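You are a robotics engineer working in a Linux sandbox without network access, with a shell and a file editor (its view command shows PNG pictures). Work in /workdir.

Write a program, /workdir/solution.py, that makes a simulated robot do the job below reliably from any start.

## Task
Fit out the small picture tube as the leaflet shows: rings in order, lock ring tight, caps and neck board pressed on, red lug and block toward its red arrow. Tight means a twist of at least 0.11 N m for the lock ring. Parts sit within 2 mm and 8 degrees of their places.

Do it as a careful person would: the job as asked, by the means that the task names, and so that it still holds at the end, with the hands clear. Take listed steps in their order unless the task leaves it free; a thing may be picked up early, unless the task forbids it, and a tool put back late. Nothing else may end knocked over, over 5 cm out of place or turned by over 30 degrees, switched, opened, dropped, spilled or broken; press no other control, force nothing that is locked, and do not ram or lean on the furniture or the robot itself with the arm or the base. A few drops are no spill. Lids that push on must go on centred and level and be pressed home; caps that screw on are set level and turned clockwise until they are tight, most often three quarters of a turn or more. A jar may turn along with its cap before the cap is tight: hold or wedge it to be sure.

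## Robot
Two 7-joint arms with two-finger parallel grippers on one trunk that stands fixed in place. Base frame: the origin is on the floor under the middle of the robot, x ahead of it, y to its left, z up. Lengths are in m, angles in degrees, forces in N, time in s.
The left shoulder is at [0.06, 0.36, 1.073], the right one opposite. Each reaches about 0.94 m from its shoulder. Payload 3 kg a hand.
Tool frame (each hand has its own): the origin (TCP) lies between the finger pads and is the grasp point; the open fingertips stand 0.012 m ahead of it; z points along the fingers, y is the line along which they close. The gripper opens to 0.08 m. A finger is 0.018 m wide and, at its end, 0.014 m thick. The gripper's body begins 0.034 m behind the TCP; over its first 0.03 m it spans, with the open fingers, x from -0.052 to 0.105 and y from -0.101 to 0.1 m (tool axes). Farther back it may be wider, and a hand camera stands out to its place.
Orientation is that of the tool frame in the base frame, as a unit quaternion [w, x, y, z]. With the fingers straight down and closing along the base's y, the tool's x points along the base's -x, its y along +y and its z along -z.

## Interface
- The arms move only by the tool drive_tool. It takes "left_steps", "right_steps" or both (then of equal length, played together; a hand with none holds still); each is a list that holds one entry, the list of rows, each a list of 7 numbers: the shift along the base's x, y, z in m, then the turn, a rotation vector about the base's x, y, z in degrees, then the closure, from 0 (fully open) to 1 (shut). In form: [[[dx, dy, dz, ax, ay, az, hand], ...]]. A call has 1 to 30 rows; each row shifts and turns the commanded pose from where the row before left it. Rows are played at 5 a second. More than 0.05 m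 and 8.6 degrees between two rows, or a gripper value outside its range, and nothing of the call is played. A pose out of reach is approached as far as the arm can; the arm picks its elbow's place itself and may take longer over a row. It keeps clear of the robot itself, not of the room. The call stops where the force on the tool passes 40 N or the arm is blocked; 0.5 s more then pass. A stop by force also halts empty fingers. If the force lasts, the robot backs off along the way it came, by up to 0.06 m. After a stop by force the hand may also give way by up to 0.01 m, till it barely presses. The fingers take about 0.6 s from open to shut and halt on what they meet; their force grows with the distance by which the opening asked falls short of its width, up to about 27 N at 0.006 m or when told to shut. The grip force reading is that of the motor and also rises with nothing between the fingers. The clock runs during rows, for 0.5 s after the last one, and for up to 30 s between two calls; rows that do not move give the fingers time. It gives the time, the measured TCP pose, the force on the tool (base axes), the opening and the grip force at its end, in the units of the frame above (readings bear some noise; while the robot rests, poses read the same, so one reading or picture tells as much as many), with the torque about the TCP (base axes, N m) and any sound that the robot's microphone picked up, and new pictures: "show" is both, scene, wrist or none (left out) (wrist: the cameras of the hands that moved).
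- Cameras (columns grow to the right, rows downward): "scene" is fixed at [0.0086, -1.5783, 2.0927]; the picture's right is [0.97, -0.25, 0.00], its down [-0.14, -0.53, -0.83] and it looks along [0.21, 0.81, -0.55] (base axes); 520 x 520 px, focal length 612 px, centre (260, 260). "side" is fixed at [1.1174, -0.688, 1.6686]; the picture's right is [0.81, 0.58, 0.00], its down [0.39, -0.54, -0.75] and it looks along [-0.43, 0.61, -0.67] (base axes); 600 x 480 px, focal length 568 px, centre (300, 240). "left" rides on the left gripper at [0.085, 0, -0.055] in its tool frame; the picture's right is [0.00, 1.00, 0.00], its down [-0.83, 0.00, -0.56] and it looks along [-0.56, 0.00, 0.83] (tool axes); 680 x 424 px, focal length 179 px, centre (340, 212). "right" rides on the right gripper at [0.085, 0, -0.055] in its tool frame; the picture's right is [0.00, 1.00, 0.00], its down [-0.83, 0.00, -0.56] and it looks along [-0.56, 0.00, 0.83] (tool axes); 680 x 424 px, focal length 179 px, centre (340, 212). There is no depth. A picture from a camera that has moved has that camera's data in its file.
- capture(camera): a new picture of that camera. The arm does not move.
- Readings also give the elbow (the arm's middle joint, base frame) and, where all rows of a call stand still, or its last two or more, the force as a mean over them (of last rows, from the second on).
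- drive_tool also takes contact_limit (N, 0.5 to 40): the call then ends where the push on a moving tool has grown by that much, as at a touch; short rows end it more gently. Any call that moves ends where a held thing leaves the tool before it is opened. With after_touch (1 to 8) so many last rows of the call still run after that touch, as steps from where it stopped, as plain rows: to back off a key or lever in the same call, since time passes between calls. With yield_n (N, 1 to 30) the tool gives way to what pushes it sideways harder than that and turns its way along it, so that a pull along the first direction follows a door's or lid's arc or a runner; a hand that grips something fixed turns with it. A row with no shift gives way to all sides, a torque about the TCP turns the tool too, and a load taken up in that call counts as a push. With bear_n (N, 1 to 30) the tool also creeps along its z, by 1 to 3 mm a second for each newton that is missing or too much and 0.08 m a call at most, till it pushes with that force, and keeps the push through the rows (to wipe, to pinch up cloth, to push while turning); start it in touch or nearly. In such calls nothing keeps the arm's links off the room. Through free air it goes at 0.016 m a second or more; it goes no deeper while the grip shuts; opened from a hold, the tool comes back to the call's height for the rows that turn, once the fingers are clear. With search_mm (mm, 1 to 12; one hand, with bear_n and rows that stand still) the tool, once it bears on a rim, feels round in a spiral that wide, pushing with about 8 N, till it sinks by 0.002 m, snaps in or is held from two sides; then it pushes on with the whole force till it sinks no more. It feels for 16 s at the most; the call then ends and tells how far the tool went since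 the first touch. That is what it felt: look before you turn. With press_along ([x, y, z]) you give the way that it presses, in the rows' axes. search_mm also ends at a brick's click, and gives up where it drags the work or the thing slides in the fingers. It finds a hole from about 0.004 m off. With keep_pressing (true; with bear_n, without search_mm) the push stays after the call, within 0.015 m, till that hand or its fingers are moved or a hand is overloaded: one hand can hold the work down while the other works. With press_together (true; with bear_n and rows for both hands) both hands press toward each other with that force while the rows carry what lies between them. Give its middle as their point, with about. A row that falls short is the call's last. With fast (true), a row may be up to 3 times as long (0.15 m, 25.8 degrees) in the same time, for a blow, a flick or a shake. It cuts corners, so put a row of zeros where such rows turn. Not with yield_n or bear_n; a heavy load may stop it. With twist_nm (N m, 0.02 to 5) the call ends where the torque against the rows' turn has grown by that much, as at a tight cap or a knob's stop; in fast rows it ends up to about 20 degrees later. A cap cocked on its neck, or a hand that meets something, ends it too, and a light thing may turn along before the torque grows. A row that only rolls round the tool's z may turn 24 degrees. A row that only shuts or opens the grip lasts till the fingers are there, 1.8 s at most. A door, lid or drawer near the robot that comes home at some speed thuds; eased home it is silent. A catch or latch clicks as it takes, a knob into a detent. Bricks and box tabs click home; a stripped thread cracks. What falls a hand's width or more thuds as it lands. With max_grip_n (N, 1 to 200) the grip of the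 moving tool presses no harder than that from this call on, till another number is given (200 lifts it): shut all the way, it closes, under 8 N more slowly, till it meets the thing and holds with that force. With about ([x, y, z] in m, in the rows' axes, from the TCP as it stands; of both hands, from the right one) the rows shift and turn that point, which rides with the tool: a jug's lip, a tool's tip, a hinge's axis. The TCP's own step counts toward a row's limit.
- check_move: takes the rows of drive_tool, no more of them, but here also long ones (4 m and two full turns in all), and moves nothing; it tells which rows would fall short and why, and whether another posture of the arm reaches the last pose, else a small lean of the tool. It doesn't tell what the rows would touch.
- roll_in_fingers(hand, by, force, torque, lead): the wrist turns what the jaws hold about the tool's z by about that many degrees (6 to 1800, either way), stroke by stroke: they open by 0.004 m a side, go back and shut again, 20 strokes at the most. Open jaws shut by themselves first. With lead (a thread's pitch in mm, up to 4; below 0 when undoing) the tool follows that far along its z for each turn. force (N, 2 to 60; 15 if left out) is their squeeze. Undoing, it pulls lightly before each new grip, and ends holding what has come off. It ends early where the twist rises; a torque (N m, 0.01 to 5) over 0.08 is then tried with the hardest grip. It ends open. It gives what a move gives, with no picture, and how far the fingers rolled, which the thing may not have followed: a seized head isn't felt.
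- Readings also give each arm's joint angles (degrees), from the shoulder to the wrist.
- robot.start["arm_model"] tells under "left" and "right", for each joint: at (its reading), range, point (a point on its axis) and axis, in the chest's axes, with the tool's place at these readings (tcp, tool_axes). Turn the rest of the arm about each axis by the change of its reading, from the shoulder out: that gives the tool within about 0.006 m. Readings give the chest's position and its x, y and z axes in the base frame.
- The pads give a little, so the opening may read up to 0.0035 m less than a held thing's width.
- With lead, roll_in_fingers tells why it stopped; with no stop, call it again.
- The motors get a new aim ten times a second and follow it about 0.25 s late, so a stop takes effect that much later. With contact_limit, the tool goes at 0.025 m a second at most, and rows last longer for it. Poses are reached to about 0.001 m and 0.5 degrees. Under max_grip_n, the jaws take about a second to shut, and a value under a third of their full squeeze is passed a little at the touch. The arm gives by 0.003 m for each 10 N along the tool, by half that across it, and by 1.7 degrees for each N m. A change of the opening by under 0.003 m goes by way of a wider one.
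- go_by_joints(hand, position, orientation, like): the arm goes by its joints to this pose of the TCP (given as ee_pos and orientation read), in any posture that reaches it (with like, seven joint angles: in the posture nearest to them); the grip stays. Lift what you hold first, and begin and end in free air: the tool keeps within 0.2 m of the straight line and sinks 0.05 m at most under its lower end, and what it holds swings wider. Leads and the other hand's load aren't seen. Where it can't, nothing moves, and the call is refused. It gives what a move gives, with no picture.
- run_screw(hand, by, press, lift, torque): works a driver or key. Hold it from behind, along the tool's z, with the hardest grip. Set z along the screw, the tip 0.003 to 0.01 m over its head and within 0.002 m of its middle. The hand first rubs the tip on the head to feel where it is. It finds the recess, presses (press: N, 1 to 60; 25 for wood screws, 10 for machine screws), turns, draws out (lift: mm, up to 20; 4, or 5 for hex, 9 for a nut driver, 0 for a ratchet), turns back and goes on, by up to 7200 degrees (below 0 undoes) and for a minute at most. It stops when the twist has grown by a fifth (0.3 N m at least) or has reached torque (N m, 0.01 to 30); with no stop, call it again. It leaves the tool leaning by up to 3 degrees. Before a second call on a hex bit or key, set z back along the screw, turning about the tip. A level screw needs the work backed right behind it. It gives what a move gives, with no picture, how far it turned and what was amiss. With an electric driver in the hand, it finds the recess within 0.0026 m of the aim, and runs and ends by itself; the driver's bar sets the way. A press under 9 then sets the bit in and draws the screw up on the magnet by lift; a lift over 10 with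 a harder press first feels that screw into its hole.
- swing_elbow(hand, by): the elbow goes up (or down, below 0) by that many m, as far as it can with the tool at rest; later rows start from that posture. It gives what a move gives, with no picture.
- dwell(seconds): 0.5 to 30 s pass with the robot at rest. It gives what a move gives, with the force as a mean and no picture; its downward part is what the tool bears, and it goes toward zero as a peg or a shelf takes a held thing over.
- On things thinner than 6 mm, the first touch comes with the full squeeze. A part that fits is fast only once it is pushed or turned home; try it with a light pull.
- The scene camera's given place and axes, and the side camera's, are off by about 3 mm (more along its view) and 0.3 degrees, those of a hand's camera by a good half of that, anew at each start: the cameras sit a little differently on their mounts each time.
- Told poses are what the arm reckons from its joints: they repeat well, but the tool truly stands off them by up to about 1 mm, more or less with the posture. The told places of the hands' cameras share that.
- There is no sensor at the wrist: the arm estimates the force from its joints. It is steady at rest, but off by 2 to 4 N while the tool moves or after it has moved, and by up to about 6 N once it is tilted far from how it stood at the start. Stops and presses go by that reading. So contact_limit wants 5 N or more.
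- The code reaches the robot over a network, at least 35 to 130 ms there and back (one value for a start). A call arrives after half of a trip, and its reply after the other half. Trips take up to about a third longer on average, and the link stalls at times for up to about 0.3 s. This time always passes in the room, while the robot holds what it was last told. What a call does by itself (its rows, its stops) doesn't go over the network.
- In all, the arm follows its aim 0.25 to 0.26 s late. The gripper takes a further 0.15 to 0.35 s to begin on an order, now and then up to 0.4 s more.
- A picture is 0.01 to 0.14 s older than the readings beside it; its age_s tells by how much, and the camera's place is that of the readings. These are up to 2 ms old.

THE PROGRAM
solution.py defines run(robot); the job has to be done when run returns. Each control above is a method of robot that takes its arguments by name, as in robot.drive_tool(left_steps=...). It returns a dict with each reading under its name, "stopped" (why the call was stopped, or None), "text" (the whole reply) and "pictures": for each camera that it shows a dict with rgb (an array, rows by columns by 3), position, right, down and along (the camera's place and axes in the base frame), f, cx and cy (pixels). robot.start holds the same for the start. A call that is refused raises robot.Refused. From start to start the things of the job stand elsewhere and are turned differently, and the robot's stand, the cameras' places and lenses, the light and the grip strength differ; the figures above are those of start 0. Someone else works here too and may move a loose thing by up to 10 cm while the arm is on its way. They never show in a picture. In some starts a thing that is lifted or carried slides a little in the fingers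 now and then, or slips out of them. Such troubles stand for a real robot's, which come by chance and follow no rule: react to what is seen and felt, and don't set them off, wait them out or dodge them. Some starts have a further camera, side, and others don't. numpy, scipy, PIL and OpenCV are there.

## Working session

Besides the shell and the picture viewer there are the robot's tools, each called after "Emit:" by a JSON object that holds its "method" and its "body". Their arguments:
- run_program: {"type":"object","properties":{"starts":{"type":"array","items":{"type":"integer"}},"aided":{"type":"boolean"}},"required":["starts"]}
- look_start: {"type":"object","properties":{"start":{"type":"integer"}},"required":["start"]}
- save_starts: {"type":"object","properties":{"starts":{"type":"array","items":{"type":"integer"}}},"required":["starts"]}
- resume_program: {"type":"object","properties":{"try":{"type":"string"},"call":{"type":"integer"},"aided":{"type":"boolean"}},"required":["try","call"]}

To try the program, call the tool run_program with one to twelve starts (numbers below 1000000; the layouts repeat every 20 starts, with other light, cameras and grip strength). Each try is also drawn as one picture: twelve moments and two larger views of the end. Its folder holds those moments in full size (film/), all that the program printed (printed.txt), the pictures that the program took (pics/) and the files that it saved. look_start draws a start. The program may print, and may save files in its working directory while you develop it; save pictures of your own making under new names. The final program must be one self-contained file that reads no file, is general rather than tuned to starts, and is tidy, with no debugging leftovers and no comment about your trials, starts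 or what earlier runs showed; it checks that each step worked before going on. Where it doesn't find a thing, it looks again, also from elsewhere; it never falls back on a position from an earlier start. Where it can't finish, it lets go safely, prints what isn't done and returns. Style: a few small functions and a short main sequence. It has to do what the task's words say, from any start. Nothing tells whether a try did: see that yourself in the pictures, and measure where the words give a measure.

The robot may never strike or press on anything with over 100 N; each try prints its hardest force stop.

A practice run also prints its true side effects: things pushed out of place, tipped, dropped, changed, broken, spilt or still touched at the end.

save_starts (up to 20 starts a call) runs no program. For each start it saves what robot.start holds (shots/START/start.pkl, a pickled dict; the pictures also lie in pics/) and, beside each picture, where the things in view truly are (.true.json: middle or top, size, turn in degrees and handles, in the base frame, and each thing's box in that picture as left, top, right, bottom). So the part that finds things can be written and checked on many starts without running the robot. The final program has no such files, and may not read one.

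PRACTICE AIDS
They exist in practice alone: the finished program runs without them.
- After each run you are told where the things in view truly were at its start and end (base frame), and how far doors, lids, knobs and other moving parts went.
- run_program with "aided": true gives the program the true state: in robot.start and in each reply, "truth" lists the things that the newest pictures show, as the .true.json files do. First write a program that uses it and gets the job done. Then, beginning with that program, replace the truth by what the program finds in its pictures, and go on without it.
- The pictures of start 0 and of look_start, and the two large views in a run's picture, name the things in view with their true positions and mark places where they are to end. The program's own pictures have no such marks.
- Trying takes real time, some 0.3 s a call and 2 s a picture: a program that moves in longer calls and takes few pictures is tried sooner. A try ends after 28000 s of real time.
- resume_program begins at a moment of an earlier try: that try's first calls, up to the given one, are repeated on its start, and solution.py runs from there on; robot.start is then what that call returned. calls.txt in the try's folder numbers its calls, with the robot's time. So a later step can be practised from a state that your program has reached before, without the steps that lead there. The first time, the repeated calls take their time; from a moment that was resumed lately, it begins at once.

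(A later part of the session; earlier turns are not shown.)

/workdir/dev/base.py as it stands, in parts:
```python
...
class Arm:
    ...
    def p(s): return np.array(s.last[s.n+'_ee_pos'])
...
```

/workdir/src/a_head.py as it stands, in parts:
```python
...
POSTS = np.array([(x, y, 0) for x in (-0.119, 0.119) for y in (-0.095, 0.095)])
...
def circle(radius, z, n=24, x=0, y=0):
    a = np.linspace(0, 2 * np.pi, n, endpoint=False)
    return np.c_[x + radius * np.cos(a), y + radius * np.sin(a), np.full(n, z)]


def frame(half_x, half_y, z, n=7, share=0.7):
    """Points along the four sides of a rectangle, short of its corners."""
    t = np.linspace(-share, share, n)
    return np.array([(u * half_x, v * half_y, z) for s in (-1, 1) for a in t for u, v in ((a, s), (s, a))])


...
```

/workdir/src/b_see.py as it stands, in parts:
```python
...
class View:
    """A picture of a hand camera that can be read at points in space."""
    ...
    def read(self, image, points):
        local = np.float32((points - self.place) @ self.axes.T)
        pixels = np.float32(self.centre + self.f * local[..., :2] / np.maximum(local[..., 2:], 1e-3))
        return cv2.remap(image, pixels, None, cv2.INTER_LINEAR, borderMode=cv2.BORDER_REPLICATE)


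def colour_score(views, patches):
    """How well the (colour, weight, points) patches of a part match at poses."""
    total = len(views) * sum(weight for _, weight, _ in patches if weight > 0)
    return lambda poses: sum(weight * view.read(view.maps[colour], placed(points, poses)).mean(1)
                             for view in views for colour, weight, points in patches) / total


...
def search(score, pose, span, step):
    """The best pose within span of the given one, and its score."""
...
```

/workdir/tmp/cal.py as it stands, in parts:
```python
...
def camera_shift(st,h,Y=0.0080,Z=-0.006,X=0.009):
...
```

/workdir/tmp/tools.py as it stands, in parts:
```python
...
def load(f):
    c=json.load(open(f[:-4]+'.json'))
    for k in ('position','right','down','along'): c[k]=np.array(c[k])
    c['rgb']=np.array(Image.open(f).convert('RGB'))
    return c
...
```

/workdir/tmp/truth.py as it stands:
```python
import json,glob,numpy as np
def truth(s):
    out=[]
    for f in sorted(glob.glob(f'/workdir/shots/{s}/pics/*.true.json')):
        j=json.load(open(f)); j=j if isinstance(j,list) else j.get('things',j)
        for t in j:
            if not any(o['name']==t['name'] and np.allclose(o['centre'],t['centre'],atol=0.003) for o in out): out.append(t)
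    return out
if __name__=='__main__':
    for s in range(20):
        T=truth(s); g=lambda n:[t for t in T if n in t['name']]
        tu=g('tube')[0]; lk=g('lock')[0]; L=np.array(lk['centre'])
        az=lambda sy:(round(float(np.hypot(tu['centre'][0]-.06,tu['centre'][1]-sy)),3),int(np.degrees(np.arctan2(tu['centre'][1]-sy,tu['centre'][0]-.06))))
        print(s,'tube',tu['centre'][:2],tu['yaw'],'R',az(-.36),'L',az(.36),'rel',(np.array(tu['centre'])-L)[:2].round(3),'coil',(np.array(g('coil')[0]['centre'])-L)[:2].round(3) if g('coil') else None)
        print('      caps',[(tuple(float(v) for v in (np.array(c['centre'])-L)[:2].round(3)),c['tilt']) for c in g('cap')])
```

```bash
cd /workdir; sed -i 's/, borderMode=cv2.BORDER_REPLICATE//' src/b_see.py; cat > src/c_models.py <<'EOF'

def spot(x, y, z, radius=0.002):
    return circle(radius, z, 4, x, y)


def ring_look(colour):
    band = np.vstack([circle(0.0165, 0.003, 16), circle(0.0190, 0.003, 16)])
    return [(colour, 1, band), (colour, -0.6, circle(0.007, 0.003, 8)), (colour, -0.6, circle(0.027, 0.003, 16)),
            ("wood", 0.3, np.vstack([circle(0.007, 0.003, 8), circle(0.027, 0.003, 8)]))]


EYELETS = np.vstack([circle(0.0065, 0.007, 4, x, y) for x, y, _ in POSTS])
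ARROW = [("red", 1, spot(0, -0.066, 0.086, 0.003))]
LUG = [("red", 1, spot(0, -0.055, 0.010))]
LOOKS = {  # colour patches, grid step, span of yaw, least score
    "tube": ([("dark", 1, np.vstack([frame(0.100, 0.076, 0.062, 3), circle(0.06, 0.105, 8)])),
              ("grey", 1, frame(0.126, 0.102, 0.028, 3)), ("dark", -0.5, frame(0.126, 0.102, 0.028, 3)),
              ("grey", -0.5, frame(0.16, 0.136, 0, 3))], 0.012, 90, 0.3),
    "coil": ([("black", 1, frame(0.118, 0.094, 0.004, 4)), ("black", -1, frame(0.106, 0.082, 0.004, 3)),
              ("white", 0.5, EYELETS)], 0.006, 90, 0.3),
    "yoke": ([("orange", 1, circle(0.044, 0.007)), ("orange", -1, circle(0.060, 0, 12)),
              ("white", 0.4, circle(0.013, 0.093, 8))], 0.005, 0, 0.25),
    "board": ([("green", 1, frame(0.020, 0.014, 0.016, 3, 1)), ("green", 1, frame(0.026, 0.026, 0.016, 2, 1)),
               ("green", -1, frame(0.034, 0.034, 0.016, 3)), ("black", 0.5, frame(0.01, 0.003, 0.028, 2, 1)),
               ("red", 0.7, spot(0, -0.021, 0.022))], 0.006, 180, 0.35),
    "cap": ([("orange", 1, circle(0.0035, 0.008, 8)), ("orange", -1, circle(0.019, 0.008, 12))], 0.004, 0, 0.3),
    **{colour: (ring_look(colour), 0.003, 0, 0.3) for colour in ("purple", "green", "blue", "grey", "black")},
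}


def spot_part(view, kind, near, radius, others=()):
    """The pose of a part within radius of near and away from the others, and how well it matches."""
    patches, step, yaw_span, least = LOOKS[kind]
    match = colour_score([view], patches)

    def score(poses):
        apart = [np.linalg.norm(poses[:, :2] - other[:2], axis=1) > 0.015 for other in others]
        return match(poses) * np.all(apart, axis=0)
    turn = {"coil": 5, "tube": 10}.get(kind, 20)
    pose, best = search(score, near, (radius, radius, 0, yaw_span, 0), (step, step, 1, turn, 1))
    return pose, best

EOF
cat > tmp/t1.py <<'EOF'
import sys,pickle,glob,time; sys.path.insert(0,'tmp')
exec(open('tmp/cal.py').read().split("if __name__")[0]+open('src/c_models.py').read())
np.set_printoptions(precision=1,suppress=True,linewidth=200)
RC='purple grey black blue purple green green blue grey'.split()
TM={}
for s in eval(sys.argv[1]):
    st=pickle.load(open(f'shots/{s}/start.pkl','rb')); T=truth(s); g=lambda n:[t for t in T if n in t['name']]
    V={}
    for h in ('left','right'):
        d,_,_=camera_shift(st,h,0.0091,-0.0043); pic=st['pictures'][h]; V[h]=View(pic,d,np.median(pic['rgb'][:330]))
    out=[]
    def run(kind,h,z,tr,n=1,c=(0.65,0.3),r=0.35):
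        found=[]
        for i in range(n+(kind not in('tube','coil','board','yoke'))):
            t0=time.time(); p,sc=spot_part(V[h],kind,np.array([*c,z,0,0]),r,found); found.append(p); TM[kind]=time.time()-t0
            e=min(np.linalg.norm(p[:2]-t[:2]) for t in tr)*1000
            out.append(('%s:%.0f/%.2f'%(kind[:3],e,sc)) if i<n else '(%.2f)'%sc)
    run('tube','left',0.9,[g('tube')[0]['centre']])
    co=g('coil')[0]; a=np.radians(co['yaw']); u=np.array([np.cos(a),np.sin(a)]); c=np.array(co['centre'][:2])
    run('coil','left',0.908,[c]); run('yoke','left',0.908,[c-0.042*u]); run('board','left',0.908,[c+0.06*u])
    rs=sorted(g('magnet')+g('spacer')+g('lock'),key=lambda t:(-round((t['centre'][0]-g('lock')[0]['centre'][0])/.068),-t['centre'][1]))
    for k in ('purple','green','blue','grey','black'): run(k,'right',0.918,[t['centre'] for t,n in zip(rs,RC) if n==k],RC.count(k),(0.65,-0.12))
    run('cap','right',0.9,[t['centre'] for t in g('cap')],4,(0.65,-0.12))
    print(s,' '.join(out),flush=True)
print(TM)
EOF
python3 tmp/t1.py "range(20)"
```

```text
0 tub:1/0.73 coi:2/0.54 yok:6/0.43 boa:3/0.51 pur:1/0.61 pur:1/0.53 (0.27) gre:1/0.67 gre:1/0.59 (0.28) blu:2/0.59 blu:1/0.50 (0.28) gre:1/0.61 gre:2/0.54 (0.27) bla:5/0.60 (0.27) cap:3/0.84 cap:2/0.82 cap:2/0.77 cap:3/0.69 (0.09)
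1 tub:1/0.70 coi:1/0.50 yok:5/0.38 boa:3/0.51 pur:2/0.64 pur:3/0.58 (0.29) gre:2/0.78 gre:2/0.62 (0.32) blu:3/0.68 blu:3/0.61 (0.29) gre:3/0.73 gre:2/0.61 (0.29) bla:2/0.53 (0.27) cap:7/0.90 cap:4/0.88 cap:4/0.75 cap:0/0.72 (0.35)
2 tub:4/0.64 coi:2/0.67 yok:6/0.43 boa:2/0.63 pur:2/0.84 pur:2/0.79 (0.33) gre:1/0.81 gre:3/0.74 (0.32) blu:2/0.86 blu:1/0.82 (0.32) gre:1/0.90 gre:2/0.87 (0.36) bla:1/0.57 (0.27) cap:1/0.87 cap:8/0.83 cap:1/0.82 cap:5/0.75 (0.64)
3 tub:2/0.60 coi:666/0.31 yok:6/0.37 boa:6/0.46 pur:2/0.66 pur:2/0.60 (0.27) gre:3/0.76 gre:3/0.64 (0.31) blu:2/0.68 blu:2/0.63 (0.27) gre:2/0.73 gre:2/0.64 (0.33) bla:2/0.51 (0.24) cap:1/0.92 cap:2/0.87 cap:3/0.85 cap:3/0.68 (0.21)
4 tub:3/0.69 coi:3/0.55 yok:2/0.39 boa:3/0.53 pur:2/0.84 pur:2/0.75 (0.33) gre:3/0.75 gre:2/0.75 (0.31) blu:2/0.82 blu:2/0.87 (0.33) gre:1/0.83 gre:2/0.75 (0.40) bla:1/0.55 (0.26) cap:2/0.66 cap:2/0.66 cap:2/0.66 cap:3/0.54 (0.08)
5 tub:5/0.63 coi:2/0.45 yok:9/0.42 boa:2/0.49 pur:1/0.57 pur:2/0.49 (0.28) gre:2/0.65 gre:2/0.64 (0.29) blu:1/0.67 blu:2/0.57 (0.29) gre:1/0.80 gre:2/0.66 (0.31) bla:4/0.57 (0.26) cap:3/0.81 cap:4/0.70 cap:3/0.68 cap:4/0.67 (0.13)
6 tub:4/0.57 coi:2/0.51 yok:6/0.44 boa:2/0.51 pur:1/0.79 pur:1/0.71 (0.28) gre:0/0.75 gre:0/0.73 (0.30) blu:1/0.83 blu:0/0.78 (0.30) gre:1/0.93 gre:1/0.82 (0.40) bla:2/0.46 (0.24) cap:2/0.79 cap:2/0.77 cap:1/0.62 cap:2/0.47 (0.10)
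7 tub:2/0.52 coi:0/0.46 yok:25/0.32 boa:3/0.42 pur:1/0.48 pur:0/0.36 (0.22) gre:1/0.57 gre:1/0.56 (0.26) blu:2/0.57 blu:1/0.46 (0.25) gre:2/0.83 gre:2/0.66 (0.29) bla:2/0.46 (0.24) cap:2/0.56 cap:4/0.53 cap:2/0.53 cap:3/0.27 (0.04)
8 tub:2/0.78 coi:1/0.64 yok:5/0.46 boa:2/0.58 pur:1/0.63 pur:1/0.49 (0.23) gre:0/0.58 gre:2/0.52 (0.25) blu:1/0.46 blu:1/0.38 (0.23) gre:2/0.32 gre:1/0.32 (0.26) bla:3/0.41 (0.22) cap:3/0.93 cap:4/0.88 cap:2/0.82 cap:5/0.75 (0.16)
9 tub:6/0.53 coi:523/0.24 yok:5/0.27 boa:336/0.48 pur:2/0.69 pur:3/0.60 (0.28) gre:3/0.85 gre:2/0.78 (0.31) blu:2/0.87 blu:2/0.84 (0.32) gre:2/0.94 gre:3/0.85 (0.34) bla:2/0.58 (0.26) cap:1/0.87 cap:2/0.84 cap:1/0.77 cap:2/0.71 (0.09)
10 tub:2/0.71 coi:693/0.42 yok:6/0.48 boa:3/0.56 pur:1/0.85 pur:2/0.68 (0.32) gre:1/0.82 gre:3/0.75 (0.32) blu:2/0.88 blu:2/0.87 (0.32) gre:1/0.88 gre:2/0.83 (0.52) bla:2/0.50 (0.28) cap:1/0.85 cap:3/0.78 cap:1/0.52 cap:292/0.08 (0.07)
11 tub:8/0.65 coi:0/0.58 yok:7/0.45 boa:4/0.46 pur:1/0.45 pur:1/0.36 (0.23) gre:1/0.53 gre:1/0.49 (0.26) blu:1/0.50 blu:0/0.42 (0.24) gre:1/0.76 gre:1/0.58 (0.30) bla:2/0.41 (0.24) cap:1/0.55 cap:3/0.57 cap:0/0.42 cap:1/0.35 (0.02)
12 tub:2/0.54 coi:2/0.55 yok:6/0.45 boa:3/0.41 pur:3/0.57 pur:4/0.48 (0.20) gre:3/0.82 gre:2/0.62 (0.28) blu:2/0.80 blu:3/0.71 (0.27) gre:2/0.79 gre:4/0.67 (0.32) bla:3/0.48 (0.22) cap:2/0.79 cap:2/0.72 cap:2/0.69 cap:5/0.65 (0.03)
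13 tub:4/0.62 coi:1/0.53 yok:4/0.38 boa:3/0.54 pur:0/0.81 pur:0/0.80 (0.31) gre:1/0.63 gre:2/0.56 (0.27) blu:0/0.80 blu:1/0.78 (0.30) gre:1/0.58 gre:0/0.55 (0.28) bla:3/0.49 (0.25) cap:2/0.87 cap:6/0.84 cap:4/0.78 cap:1/0.68 (0.24)
14 tub:5/0.75 coi:608/0.40 yok:4/0.47 boa:5/0.46 pur:0/0.81 pur:1/0.78 (0.31) gre:1/0.72 gre:1/0.69 (0.29) blu:1/0.83 blu:0/0.81 (0.33) gre:0/0.62 gre:1/0.55 (0.33) bla:1/0.48 (0.25) cap:6/0.85 cap:3/0.78 cap:3/0.84 cap:3/0.72 (0.40)
15 tub:6/0.49 coi:3/0.36 yok:6/0.35 boa:3/0.42 pur:2/0.37 pur:3/0.35 (0.23) gre:3/0.59 gre:1/0.55 (0.28) blu:2/0.50 blu:3/0.43 (0.26) gre:1/0.68 gre:2/0.59 (0.30) bla:2/0.49 (0.25) cap:2/0.76 cap:2/0.67 cap:2/0.65 cap:5/0.62 (0.10)
16 tub:24/0.41 coi:1/0.60 yok:8/0.43 boa:4/0.58 pur:2/0.59 pur:3/0.50 (0.26) gre:1/0.51 gre:1/0.44 (0.24) blu:1/0.47 blu:2/0.40 (0.24) gre:1/0.38 gre:0/0.36 (0.23) bla:4/0.40 (0.23) cap:4/0.81 cap:2/0.71 cap:1/0.72 cap:3/0.68 (0.31)
17 tub:5/0.60 coi:2/0.62 yok:5/0.44 boa:0/0.62 pur:3/0.70 pur:3/0.61 (0.30) gre:3/0.76 gre:3/0.67 (0.30) blu:3/0.77 blu:3/0.72 (0.30) gre:2/0.74 gre:3/0.69 (0.31) bla:2/0.51 (0.25) cap:3/0.91 cap:4/0.90 cap:5/0.73 cap:3/0.70 (0.10)
18 tub:7/0.67 coi:2/0.60 yok:9/0.41 boa:4/0.58 pur:3/0.59 pur:3/0.46 (0.24) gre:3/0.70 gre:3/0.58 (0.29) blu:2/0.54 blu:3/0.49 (0.25) gre:2/0.60 gre:3/0.50 (0.28) bla:1/0.44 (0.24) cap:2/0.65 cap:2/0.62 cap:2/0.53 cap:1/0.48 (0.12)
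19 tub:3/0.66 coi:3/0.46 yok:3/0.42 boa:8/0.44 pur:2/0.40 pur:3/0.34 (0.22) gre:2/0.53 gre:1/0.50 (0.26) blu:2/0.50 blu:2/0.40 (0.25) gre:1/0.81 gre:3/0.62 (0.29) bla:4/0.44 (0.24) cap:2/0.72 cap:2/0.66 cap:8/0.60 cap:1/0.57 (0.07)
{'tube': 0.1943979263305664, 'coil': 1.179046392440796, 'yoke': 0.049445152282714844, 'board': 0.7693665027618408, 'purple': 0.2302384376525879, 'green': 0.22839975357055664, 'blue': 0.20355558395385742, 'grey': 0.2169322967529297, 'black': 0.21380615234375, 'cap': 0.045095205307006836}
```

```bash
cd /workdir; ls -la . src dev tmp | head -120; cat mk.sh; cat src/a_head.py
```

```text
.:
total 48
drwxr-xr-x  9 agent agent 4096 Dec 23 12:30 .
drwxr-xr-x 22 root  root  4096 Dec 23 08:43 ..
drwxr-xr-x  2 agent agent 4096 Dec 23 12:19 dev
-rwxr-xr-x  1 agent agent   44 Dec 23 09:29 mk.sh
drwxr-xr-x  2 agent agent 4096 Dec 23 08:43 pics
drwxr-xr-x 17 agent agent 4096 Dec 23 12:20 runs
drwxr-xr-x 62 agent agent 4096 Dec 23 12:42 shots
-rw-r--r--  1 agent agent 5123 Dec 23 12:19 solution.py
drwxr-xr-x  2 agent agent 4096 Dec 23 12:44 src
drwxr-xr-x  3 agent agent 4096 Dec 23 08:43 start0
drwxr-xr-x  2 agent agent 4096 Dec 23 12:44 tmp

dev:
total 52
drwxr-xr-x 2 agent agent 4096 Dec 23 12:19 .
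drwxr-xr-x 9 agent agent 4096 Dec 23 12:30 ..
-rw-r--r-- 1 agent agent 3565 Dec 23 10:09 base.py
-rw-r--r-- 1 agent agent  433 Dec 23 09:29 e1.py
-rw-r--r-- 1 agent agent 1558 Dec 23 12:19 e10.py
-rw-r--r-- 1 agent agent 1084 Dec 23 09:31 e2.py
-rw-r--r-- 1 agent agent 1413 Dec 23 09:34 e3.py
-rw-r--r-- 1 agent agent 1225 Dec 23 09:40 e4.py
-rw-r--r-- 1 agent agent 1311 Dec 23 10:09 e5.py
-rw-r--r-- 1 agent agent 1479 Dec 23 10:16 e6.py
-rw-r--r-- 1 agent agent  986 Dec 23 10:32 e7.py
-rw-r--r-- 1 agent agent 1129 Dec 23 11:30 e8.py
-rw-r--r-- 1 agent agent 1823 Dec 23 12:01 e9.py

src:
total 20
drwxr-xr-x 2 agent agent 4096 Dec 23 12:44 .
drwxr-xr-x 9 agent agent 4096 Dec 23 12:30 ..
-rw-r--r-- 1 agent agent 2247 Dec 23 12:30 a_head.py
-rw-r--r-- 1 agent agent 3420 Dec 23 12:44 b_see.py
-rw-r--r-- 1 agent agent 2319 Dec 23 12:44 c_models.py

tmp:
total 3064
drwxr-xr-x 2 agent agent    4096 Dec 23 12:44 .
drwxr-xr-x 9 agent agent    4096 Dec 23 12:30 ..
-rw-r--r-- 1 agent agent 1081158 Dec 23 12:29 a.png
-rw-r--r-- 1 agent agent 2005480 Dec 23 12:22 b.png
-rw-r--r-- 1 agent agent    1354 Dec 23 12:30 cal.py
-rw-r--r-- 1 agent agent     677 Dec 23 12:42 cal2.py
-rw-r--r-- 1 agent agent    2314 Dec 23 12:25 col.py
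-rw-r--r-- 1 agent agent     703 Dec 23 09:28 mont.py
-rw-r--r-- 1 agent agent     856 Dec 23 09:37 show.py
-rw-r--r-- 1 agent agent    1662 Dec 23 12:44 t1.py
-rw-r--r-- 1 agent agent    1877 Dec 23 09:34 tools.py
-rw-r--r-- 1 agent agent    1027 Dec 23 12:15 truth.py
-rw-r--r-- 1 agent agent     416 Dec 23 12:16 v1.py
-rw-r--r-- 1 agent agent     876 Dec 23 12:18 v2.py
#!/bin/bash
cat "$@" > /workdir/solution.py
"""Fits out the small picture tube: coil, caps, yoke, rings, lock ring and neck board.

A part's pose is (x, y, z, yaw, pitch), with z at its underside. The tool's pose has the
same form; at a pitch below 0 the camera leads and looks down past the fingers.
"""
import itertools

import cv2
import numpy as np
from scipy.spatial.transform import Rotation

TABLE, BOARD = 0.900, 0.908
NECK_TOP, SLEEVE_TOP, COLLAR_TOP = 1.162, 1.117, 1.080
PIN_TOP, COIL_SEAT, CAP_SEAT, YOKE_SEAT = 0.980, 0.960, 0.968, 1.022
RING_REST, RING_THICKNESS = 0.918, 0.003
POSTS = np.array([(x, y, 0) for x in (-0.119, 0.119) for y in (-0.095, 0.095)])
RING_ORDER = ["purple", "purple", "grey", "green", "green", "grey", "blue", "blue"]


class Trouble(Exception):
    """A step did not work out."""


# ---------------------------------------------------------------- geometry

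def wrap(angle, period=360):
    return (angle + period / 2) % period - period / 2


def heading(vector):
    return np.degrees(np.arctan2(vector[..., 1], vector[..., 0]))


def turned(pose):
    """Rotation matrices of poses."""
    yaw, pitch = np.radians(pose[..., 3]), np.radians(pose[..., 4])
    c, s, cp, sp = np.cos(yaw), np.sin(yaw), np.cos(pitch), np.sin(pitch)
    rows = [[c * cp, -s, -c * sp], [s * cp, c, -s * sp], [sp, 0 * c, cp]]
    return np.moveaxis(np.array(rows), (0, 1), (-2, -1))


def placed(points, pose):
    """Points of a part in the base frame."""
    pose = np.asarray(pose, float)
    return np.atleast_2d(points) @ np.swapaxes(turned(pose), -1, -2) + pose[..., None, :3]


def on_tool(points, pose):
    """Points of the tool frame in the base frame."""
    return placed(np.multiply(points, (-1, 1, -1)), pose)


def circle(radius, z, n=24, x=0, y=0):
    a = np.linspace(0, 2 * np.pi, n, endpoint=False)
    return np.c_[x + radius * np.cos(a), y + radius * np.sin(a), np.full(n, z)]


def frame(half_x, half_y, z, n=7, share=0.7):
    """Points along the four sides of a rectangle, short of its corners."""
    t = np.linspace(-share, share, n)
    return np.array([(u * half_x, v * half_y, z) for s in (-1, 1) for a in t for u, v in ((a, s), (s, a))])


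def lattice(*axes):
    return np.stack(np.meshgrid(*axes, indexing="ij"), -1).reshape(-1, len(axes))
```

```bash
cd /workdir; cat src/b_see.py; cat src/c_models.py
```

```text
# ---------------------------------------------------------------- seeing

COLOURS = {  # log(red / green), log(blue / green), log(brightness); then their spreads
    "purple": ((0.35, 0.45, -0.1), (0.17, 0.22, 0.6)),
    "blue": ((-0.28, 0.42, -0.1), (0.22, 0.22, 0.6)),
    "green": ((-0.42, -0.40, -0.3), (0.24, 0.22, 0.6)),
    "orange": ((0.62, -0.78, -0.2), (0.20, 0.28, 0.7)),
    "red": ((0.85, -0.12, -0.25), (0.28, 0.18, 0.7)),
    "grey": ((0.0, 0.0, 0.05), (0.10, 0.10, 0.45)),
    "white": ((0.02, -0.06, 0.45), (0.09, 0.11, 0.4)),
    "dark": ((0.0, -0.03, -0.55), (0.10, 0.10, 0.35)),
    "black": ((0.03, -0.05, -1.4), (0.30, 0.30, 0.55)),
    "wood": ((0.15, -0.27, 0.05), (0.10, 0.12, 0.55)),
}


class View:
    """A picture of a hand camera that can be read at points in space."""

    def __init__(self, picture, shift, level):
        self.place = np.array(picture["position"]) + shift
        self.axes = np.array([picture[k] for k in ("right", "down", "along")])
        self.f, self.centre = picture["f"], np.array([picture["cx"], picture["cy"]]) - 0.5
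        self.rgb = cv2.GaussianBlur(np.float32(picture["rgb"]), (0, 0), 0.7) / level
        red, green, blue = np.log(self.rgb + 0.07).transpose(2, 0, 1)
        tone = np.dstack([red - green, blue - green, (red + green + blue) / 3 - 0.07])
        self.maps = {name: np.float32(np.exp(-0.5 * (((tone - mean) / spread) ** 2).sum(2)))
                     for name, (mean, spread) in COLOURS.items()}

    def read(self, image, points):
        local = np.float32((points - self.place) @ self.axes.T)
        pixels = np.float32(self.centre + self.f * local[..., :2] / np.maximum(local[..., 2:], 1e-3))
        return cv2.remap(image, pixels, None, cv2.INTER_LINEAR)


def colour_score(views, patches):
    """How well the (colour, weight, points) patches of a part match at poses."""
    total = len(views) * sum(weight for _, weight, _ in patches if weight > 0)
    return lambda poses: sum(weight * view.read(view.maps[colour], placed(points, poses)).mean(1)
                             for view in views for colour, weight, points in patches) / total


def edge_score(views, edges):
    """How much contrast there is across the (inner, outer) point pairs of a part at poses."""
    inner, outer = (np.vstack(side) for side in zip(*edges))

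    def contrast(view, poses):
        a, b = (view.read(view.rgb, placed(points, poses)) for points in (inner, outer))
        return np.tanh(2 * np.linalg.norm(a - b, axis=2) / (a + b + 0.6).mean(2)).mean(1)
    return lambda poses: sum(contrast(view, poses) for view in views) / len(views)


def search(score, pose, span, step):
    """The best pose within span of the given one, and its score."""
    span, step = np.array(span, float), np.array(step, float)
    for _ in range(6):
        grid = pose + lattice(*[d * np.arange(-round(s / d), round(s / d) + 1) for s, d in zip(span, step)])
        scores = np.concatenate([score(part) for part in np.array_split(grid, len(grid) // 4000 + 1)])
        pose, span, step = grid[scores.argmax()], step * (span > 0), step / 2
    return pose, scores.max()


def rim(radius, z, width=0.0007, **where):
    return circle(radius - width, z, **where), circle(radius + width, z, **where)


def border(half_x, half_y, z, width=0.0015, **how):
    return frame(half_x - width, half_y - width, z, **how), frame(half_x + width, half_y + width, z, **how)


def spot(x, y, z, radius=0.002):
    return circle(radius, z, 4, x, y)


def ring_look(colour):
    band = np.vstack([circle(0.0165, 0.003, 16), circle(0.0190, 0.003, 16)])
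    return [(colour, 1, band), (colour, -0.6, circle(0.007, 0.003, 8)), (colour, -0.6, circle(0.027, 0.003, 16)),
            ("wood", 0.3, np.vstack([circle(0.007, 0.003, 8), circle(0.027, 0.003, 8)]))]


EYELETS = np.vstack([circle(0.0065, 0.007, 4, x, y) for x, y, _ in POSTS])
ARROW = [("red", 1, spot(0, -0.066, 0.086, 0.003))]
LUG = [("red", 1, spot(0, -0.055, 0.010))]
LOOKS = {  # colour patches, grid step, span of yaw, least score
    "tube": ([("dark", 1, np.vstack([frame(0.100, 0.076, 0.062, 3), circle(0.06, 0.105, 8)])),
              ("grey", 1, frame(0.126, 0.102, 0.028, 3)), ("dark", -0.5, frame(0.126, 0.102, 0.028, 3)),
              ("grey", -0.5, frame(0.16, 0.136, 0, 3))], 0.012, 90, 0.3),
    "coil": ([("black", 1, frame(0.118, 0.094, 0.004, 4)), ("black", -1, frame(0.106, 0.082, 0.004, 3)),
              ("white", 0.5, EYELETS)], 0.006, 90, 0.3),
    "yoke": ([("orange", 1, circle(0.044, 0.007)), ("orange", -1, circle(0.060, 0, 12)),
              ("white", 0.4, circle(0.013, 0.093, 8))], 0.005, 0, 0.25),
    "board": ([("green", 1, frame(0.020, 0.014, 0.016, 3, 1)), ("green", 1, frame(0.026, 0.026, 0.016, 2, 1)),
               ("green", -1, frame(0.034, 0.034, 0.016, 3)), ("black", 0.5, frame(0.01, 0.003, 0.028, 2, 1)),
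               ("red", 0.7, spot(0, -0.021, 0.022))], 0.006, 180, 0.35),
    "cap": ([("orange", 1, circle(0.0035, 0.008, 8)), ("orange", -1, circle(0.019, 0.008, 12))], 0.004, 0, 0.3),
    **{colour: (ring_look(colour), 0.003, 0, 0.3) for colour in ("purple", "green", "blue", "grey", "black")},
}


def spot_part(view, kind, near, radius, others=()):
    """The pose of a part within radius of near and away from the others, and how well it matches."""
    patches, step, yaw_span, least = LOOKS[kind]
    match = colour_score([view], patches)

    def score(poses):
        apart = [np.linalg.norm(poses[:, :2] - other[:2], axis=1) > 0.015 for other in others]
        return match(poses) * np.all(apart, axis=0)
    turn = {"coil": 5, "tube": 10}.get(kind, 20)
    pose, best = search(score, near, (radius, radius, 0, yaw_span, 0), (step, step, 1, turn, 1))
    return pose, best
```

```bash
cd /workdir; cat dev/base.py; cat tmp/cal.py; cat tmp/t1.py; cat tmp/truth.py; cat tmp/tools.py; cat tmp/show.py
```

```text
import numpy as np, cv2, pickle, time
from scipy.spatial.transform import Rotation as Rot
from PIL import Image
np.set_printoptions(precision=4,suppress=True,linewidth=200)
def R_of(q): return Rot.from_quat([q[1],q[2],q[3],q[0]])
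DOWN = R_of([0,0,1,0])
def tool(yaw=0,pitch=0,roll=0):
    return Rot.from_euler('ZYX',[yaw,-pitch,roll],degrees=True)*DOWN
def rz(a): return Rot.from_euler('z',a,degrees=True)
CAM=np.array([0.085,0,-0.055])
class Arm:
    def __init__(s,robot,name):
        s.r=robot; s.n=name; s.last=robot.start; s.grip=0.0 if robot.start[name+'_finger_gap']>0.079 else 1.0
        s.sync()
    def sync(s): s.cp=s.p; s.cR=s.R
    @property
    def p(s): return np.array(s.last[s.n+'_ee_pos'])
    @property
    def R(s): return R_of(s.last[s.n+'_orientation'])
    def ang(s,R=None):
        y,p,r=((s.cR if R is None else R)*DOWN.inv()).as_euler('ZYX',degrees=True)
        c=50 if s.n=='right' else -50
        c+=np.degrees(np.arctan2(s.p[1]-(0.36 if s.n=='left' else -0.36),s.p[0]-0.06))
        return np.array([(y-c+180)%360-180+c,-p,r])
    def drive(s,rows,**k):
        s.last=s.r.drive_tool(**{s.n+'_steps':[[list(map(float,r)) for r in rows]]},**k)
        for r in rows: s.cp=s.cp+np.array(r[:3]); s.cR=Rot.from_rotvec(r[3:6],degrees=True)*s.cR
        if s.last['stopped'] or set(k)-{'contact_limit','max_grip_n','show'}: s.sync()
        ex=[x[:160] for x in s.last["text"].split("\n") if not x.startswith(SKIP)]
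        if ex: print("  >>",ex)
        return s.last
    def go(s,p,ang=None,step=0.04,turn=8,grip=None,**k):
        if grip is not None: s.grip=grip
        a0=s.ang(); a1=a0 if ang is None else np.array(list(ang)+[0]*(3-len(ang)),float)
        p=np.array(p,float); d=p-s.cp
        n=max(1,int(np.ceil(max(np.linalg.norm(d)/step,np.linalg.norm(a1-a0)/turn))))
        Rs=[s.cR]+[tool(*(a0+(a1-a0)*(i+1)/n)) for i in range(n)]
        rows=[list(d/n)+list((Rs[i+1]*Rs[i].inv()).as_rotvec(degrees=True))+[s.grip] for i in range(n)]
        while rows:
            r=s.drive(rows[:30],**k); rows=rows[30:]
            if r['stopped']: break
        return r
    def up(s,dz,**k): return s.go(s.cp+[0,0,dz],**k)
    def shut(s,g=1,**k):
        s.grip=g; return s.drive([[0,0,0,0,0,0,g]]*2,**k)
    def still(s,n=4,**k): return s.drive([[0,0,0,0,0,0,s.grip]]*n,**k)
    def look(s):
        r=s.r.capture(camera=s.n); s.truth=r.get('truth'); return r['pictures'][s.n]
    def tell(s,*names):
        for t in s.truth or []:
            if any(n in t['name'] for n in names): print('   ',t['name'],t['centre'],t['yaw'],t['tilt'],t['foot_top_z'])
SKIP=('clock','left_','right_','chest','left joints','right joints')
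def brief(a,tag=''):
    r=a.last;n=a.n
    print(tag,'t',r['clock'],'p',r[n+'_ee_pos'],a.ang(a.R).round(1),'F',r[n+'_ft_force'],'T',r[n+'_ft_torque'],'gap',r[n+'_finger_gap'])
def view(a,tgt,dist,yaw,pitch):
    R=tool(yaw,pitch)
    d=R.apply([-0.70,0,0.714])
    c=np.array(tgt)-d*dist
    a.go(c-R.apply(CAM),(yaw,pitch))
    return a.look()
def fine(a,p,ang,n=3,tol=0.0003):
    a.go(p,ang)
    for i in range(n):
        e=np.array(p)-a.p
        if np.linalg.norm(e)<tol: break
        a.go(a.cp+e*0.8)
def hi(head,th): return (head+180,-th)
def hiL(head,th): return (head-180,-th)
def at(pt,ang,local): return np.array(pt)-tool(*ang).apply(local)
def ramp(a,n,dz,fmax=30):
    for i in range(n):
        a.drive([[0,0,-dz,0,0,0,a.grip]]+[[0,0,0,0,0,0,a.grip]]*2)
        r=a.last
        print('   z %.4f cmd %.4f'%(a.p[2],a.cp[2]),r[a.n+'_ft_force'])
        if r[a.n+'_ft_force'][2]>fmax: break
import sys,pickle,glob; sys.path.insert(0,'tmp')
exec(open('src/a_head.py').read()+open('src/b_see.py').read())
np.set_printoptions(precision=2,suppress=True,linewidth=200)
from truth import truth
def camera_shift(st,h,Y=0.0080,Z=-0.006,X=0.009):
    pic=st['pictures'][h]; view=View(pic,0,np.median(pic['rgb'][:330]))
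    y=st[h+'_finger_gap']/2+Y
    q=st[h+'_orientation']; R=Rotation.from_quat([*q[1:],q[0]]); p=np.array(st[h+'_ee_pos'])
    seam=np.array([(X,y,z) for z in np.linspace(Z+0.002,Z+0.015,8)]+[(x,y,Z) for x in np.linspace(-X+0.002,X-0.002,8)])
    off=np.array([(0,0.0006,0)]*8+[(0,0.0006,0)]*8)
    m=lambda P:R.apply(np.vstack([P,P*(1,-1,1)]))+p
    a,b=m(seam-off),m(seam+off)
    g=np.log(view.rgb.mean(2)+0.15)
    def score(poses): 
        d=poses[:,None,:3]
        return (view.read(view.rgb.mean(2),b+d)-view.read(view.rgb.mean(2),a+d)).mean(1)
    pose,s=search(score,np.zeros(5),(0.006,0.006,0.006,0,0),(0.0008,)*3+(1,1))
    return -pose[:3],s,R
if __name__=='__main__':
    S=[]
    for s in range(20):
        st=pickle.load(open(f'shots/{s}/start.pkl','rb'))
        for h in ('left','right'):
            d,sc,R=camera_shift(st,h)
            pic=st['pictures'][h]; ax=np.array([pic[k] for k in ('right','down','along')])
            S.append([*(ax@d*1000),sc])
    S=np.array(S); print(S.T); print(S.mean(0),S.std(0))
import sys,pickle,glob,time; sys.path.insert(0,'tmp')
exec(open('tmp/cal.py').read().split("if __name__")[0]+open('src/c_models.py').read())
np.set_printoptions(precision=1,suppress=True,linewidth=200)
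RC='purple grey black blue purple green green blue grey'.split()
TM={}
for s in eval(sys.argv[1]):
    st=pickle.load(open(f'shots/{s}/start.pkl','rb')); T=truth(s); g=lambda n:[t for t in T if n in t['name']]
    V={}
    for h in ('left','right'):
        d,_,_=camera_shift(st,h,0.0091,-0.0043); pic=st['pictures'][h]; V[h]=View(pic,d,np.median(pic['rgb'][:330]))
    out=[]
    def run(kind,h,z,tr,n=1,c=(0.65,0.3),r=0.35):
        found=[]
        for i in range(n+(kind not in('tube','coil','board','yoke'))):
            t0=time.time(); p,sc=spot_part(V[h],kind,np.array([*c,z,0,0]),r,found); found.append(p); TM[kind]=time.time()-t0
            e=min(np.linalg.norm(p[:2]-t[:2]) for t in tr)*1000
            out.append(('%s:%.0f/%.2f'%(kind[:3],e,sc)) if i<n else '(%.2f)'%sc)
    run('tube','left',0.9,[g('tube')[0]['centre']])
    co=g('coil')[0]; a=np.radians(co['yaw']); u=np.array([np.cos(a),np.sin(a)]); c=np.array(co['centre'][:2])
    run('coil','left',0.908,[c]); run('yoke','left',0.908,[c-0.042*u]); run('board','left',0.908,[c+0.06*u])
    rs=sorted(g('magnet')+g('spacer')+g('lock'),key=lambda t:(-round((t['centre'][0]-g('lock')[0]['centre'][0])/.068),-t['centre'][1]))
    for k in ('purple','green','blue','grey','black'): run(k,'right',0.918,[t['centre'] for t,n in zip(rs,RC) if n==k],RC.count(k),(0.65,-0.12))
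    run('cap','right',0.9,[t['centre'] for t in g('cap')],4,(0.65,-0.12))
    print(s,' '.join(out),flush=True)
print(TM)
import json,glob,numpy as np
def truth(s):
    out=[]
    for f in sorted(glob.glob(f'/workdir/shots/{s}/pics/*.true.json')):
        j=json.load(open(f)); j=j if isinstance(j,list) else j.get('things',j)
        for t in j:
            if not any(o['name']==t['name'] and np.allclose(o['centre'],t['centre'],atol=0.003) for o in out): out.append(t)
    return out
if __name__=='__main__':
    for s in range(20):
        T=truth(s); g=lambda n:[t for t in T if n in t['name']]
        tu=g('tube')[0]; lk=g('lock')[0]; L=np.array(lk['centre'])
        az=lambda sy:(round(float(np.hypot(tu['centre'][0]-.06,tu['centre'][1]-sy)),3),int(np.degrees(np.arctan2(tu['centre'][1]-sy,tu['centre'][0]-.06))))
        print(s,'tube',tu['centre'][:2],tu['yaw'],'R',az(-.36),'L',az(.36),'rel',(np.array(tu['centre'])-L)[:2].round(3),'coil',(np.array(g('coil')[0]['centre'])-L)[:2].round(3) if g('coil') else None)
        print('      caps',[(tuple(float(v) for v in (np.array(c['centre'])-L)[:2].round(3)),c['tilt']) for c in g('cap')])
import json, numpy as np, cv2, glob
from PIL import Image, ImageDraw
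def load(f):
    c=json.load(open(f[:-4]+'.json'))
    for k in ('position','right','down','along'): c[k]=np.array(c[k])
    c['rgb']=np.array(Image.open(f).convert('RGB'))
    return c
def proj(c,P):
    d=np.asarray(P)-c['position']; z=d@c['along']
    return np.stack([c['cx']+c['f']*(d@c['right'])/z, c['cy']+c['f']*(d@c['down'])/z],-1)
def rect(c,o,u,v,ur,vr,s=4,tick=10,gain=1.0,off=0.5):
    """plane o+u*a+v*b, a,b in mm; v is up"""
    a=np.arange(ur[0],ur[1],1/s); b=np.arange(vr[1],vr[0],-1/s)
    P=np.array(o)+a[None,:,None]*np.array(u)/1000+b[:,None,None]*np.array(v)/1000
    q=(proj(c,P)-off).astype(np.float32)
    im=cv2.remap(c['rgb'],q[...,0],q[...,1],cv2.INTER_CUBIC)
    im=Image.fromarray(np.clip(im*gain,0,255).astype(np.uint8)); d=ImageDraw.Draw(im,'RGBA')
    for t in range(int(np.ceil(ur[0]/tick))*tick,int(ur[1]),tick):
        x=(t-ur[0])*s; d.line([x,0,x,im.height],fill=(0,255,255,60)); d.text((x+1,im.height-11),str(t),fill=(255,255,0))
    for t in range(int(np.ceil(vr[0]/tick))*tick,int(vr[1]),tick):
        y=(vr[1]-t)*s; d.line([0,y,im.width,y],fill=(0,255,255,60)); d.text((0,y-10),str(t),fill=(255,255,0))
    return im
def side(c,xy,ur,vr,**k):
    d=np.array(xy)-c['position'][:2]; d/=np.linalg.norm(d)
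    return rect(c,[xy[0],xy[1],0],[d[1],-d[0],0],[0,0,1],ur,vr,**k)
def top(c,xyz,yaw,ur,vr,**k):
    a=np.radians(yaw)
    return rect(c,xyz,[np.cos(a),np.sin(a),0],[-np.sin(a),np.cos(a),0],ur,vr,**k)
def row(ims,out,cols=None):
    cols=cols or len(ims)
    rows=[ims[i:i+cols] for i in range(0,len(ims),cols)]
    M=Image.new('RGB',(max(sum(i.width for i in r) for r in rows),sum(max(i.height for i in r) for r in rows))); y=0
    for r in rows:
        x=0
        for i in r: M.paste(i,(x,y)); x+=i.width
        y+=max(i.height for i in r)
    M.save(out)
import sys,glob; sys.path.insert(0,'/workdir/tmp')
from mont import mont
from PIL import Image
# show.py run [idx list or slice] [cols] [scale] [crop]
run=glob.glob(f'/workdir/runs/{int(sys.argv[1]):03d}_*')[0]
fs=[f for f in sorted(glob.glob(run+'/pics/*.png'),key=lambda f:(int(f.split('/')[-1].split('_')[0]),f)) if not f.split('/')[-1].startswith('000')]
sel=sys.argv[2] if len(sys.argv)>2 else ':'
if ':' in sel: fs=eval(f'fs[{sel}]')
else: fs=[f for f in fs if int(f.split('/')[-1].split('_')[0]) in eval('['+sel+']')]
cols=int(sys.argv[3]) if len(sys.argv)>3 else 3
sc=float(sys.argv[4]) if len(sys.argv)>4 else 1
crop=eval(sys.argv[5]) if len(sys.argv)>5 else (120,50,560,424)
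mont([Image.open(f).rotate(180 if 'left' in f or 'right' in f else 0) for f in fs],'/workdir/tmp/a.png',cols,sc,crop,labels=[f.split('/')[-1] for f in fs])
print(len(fs))
```

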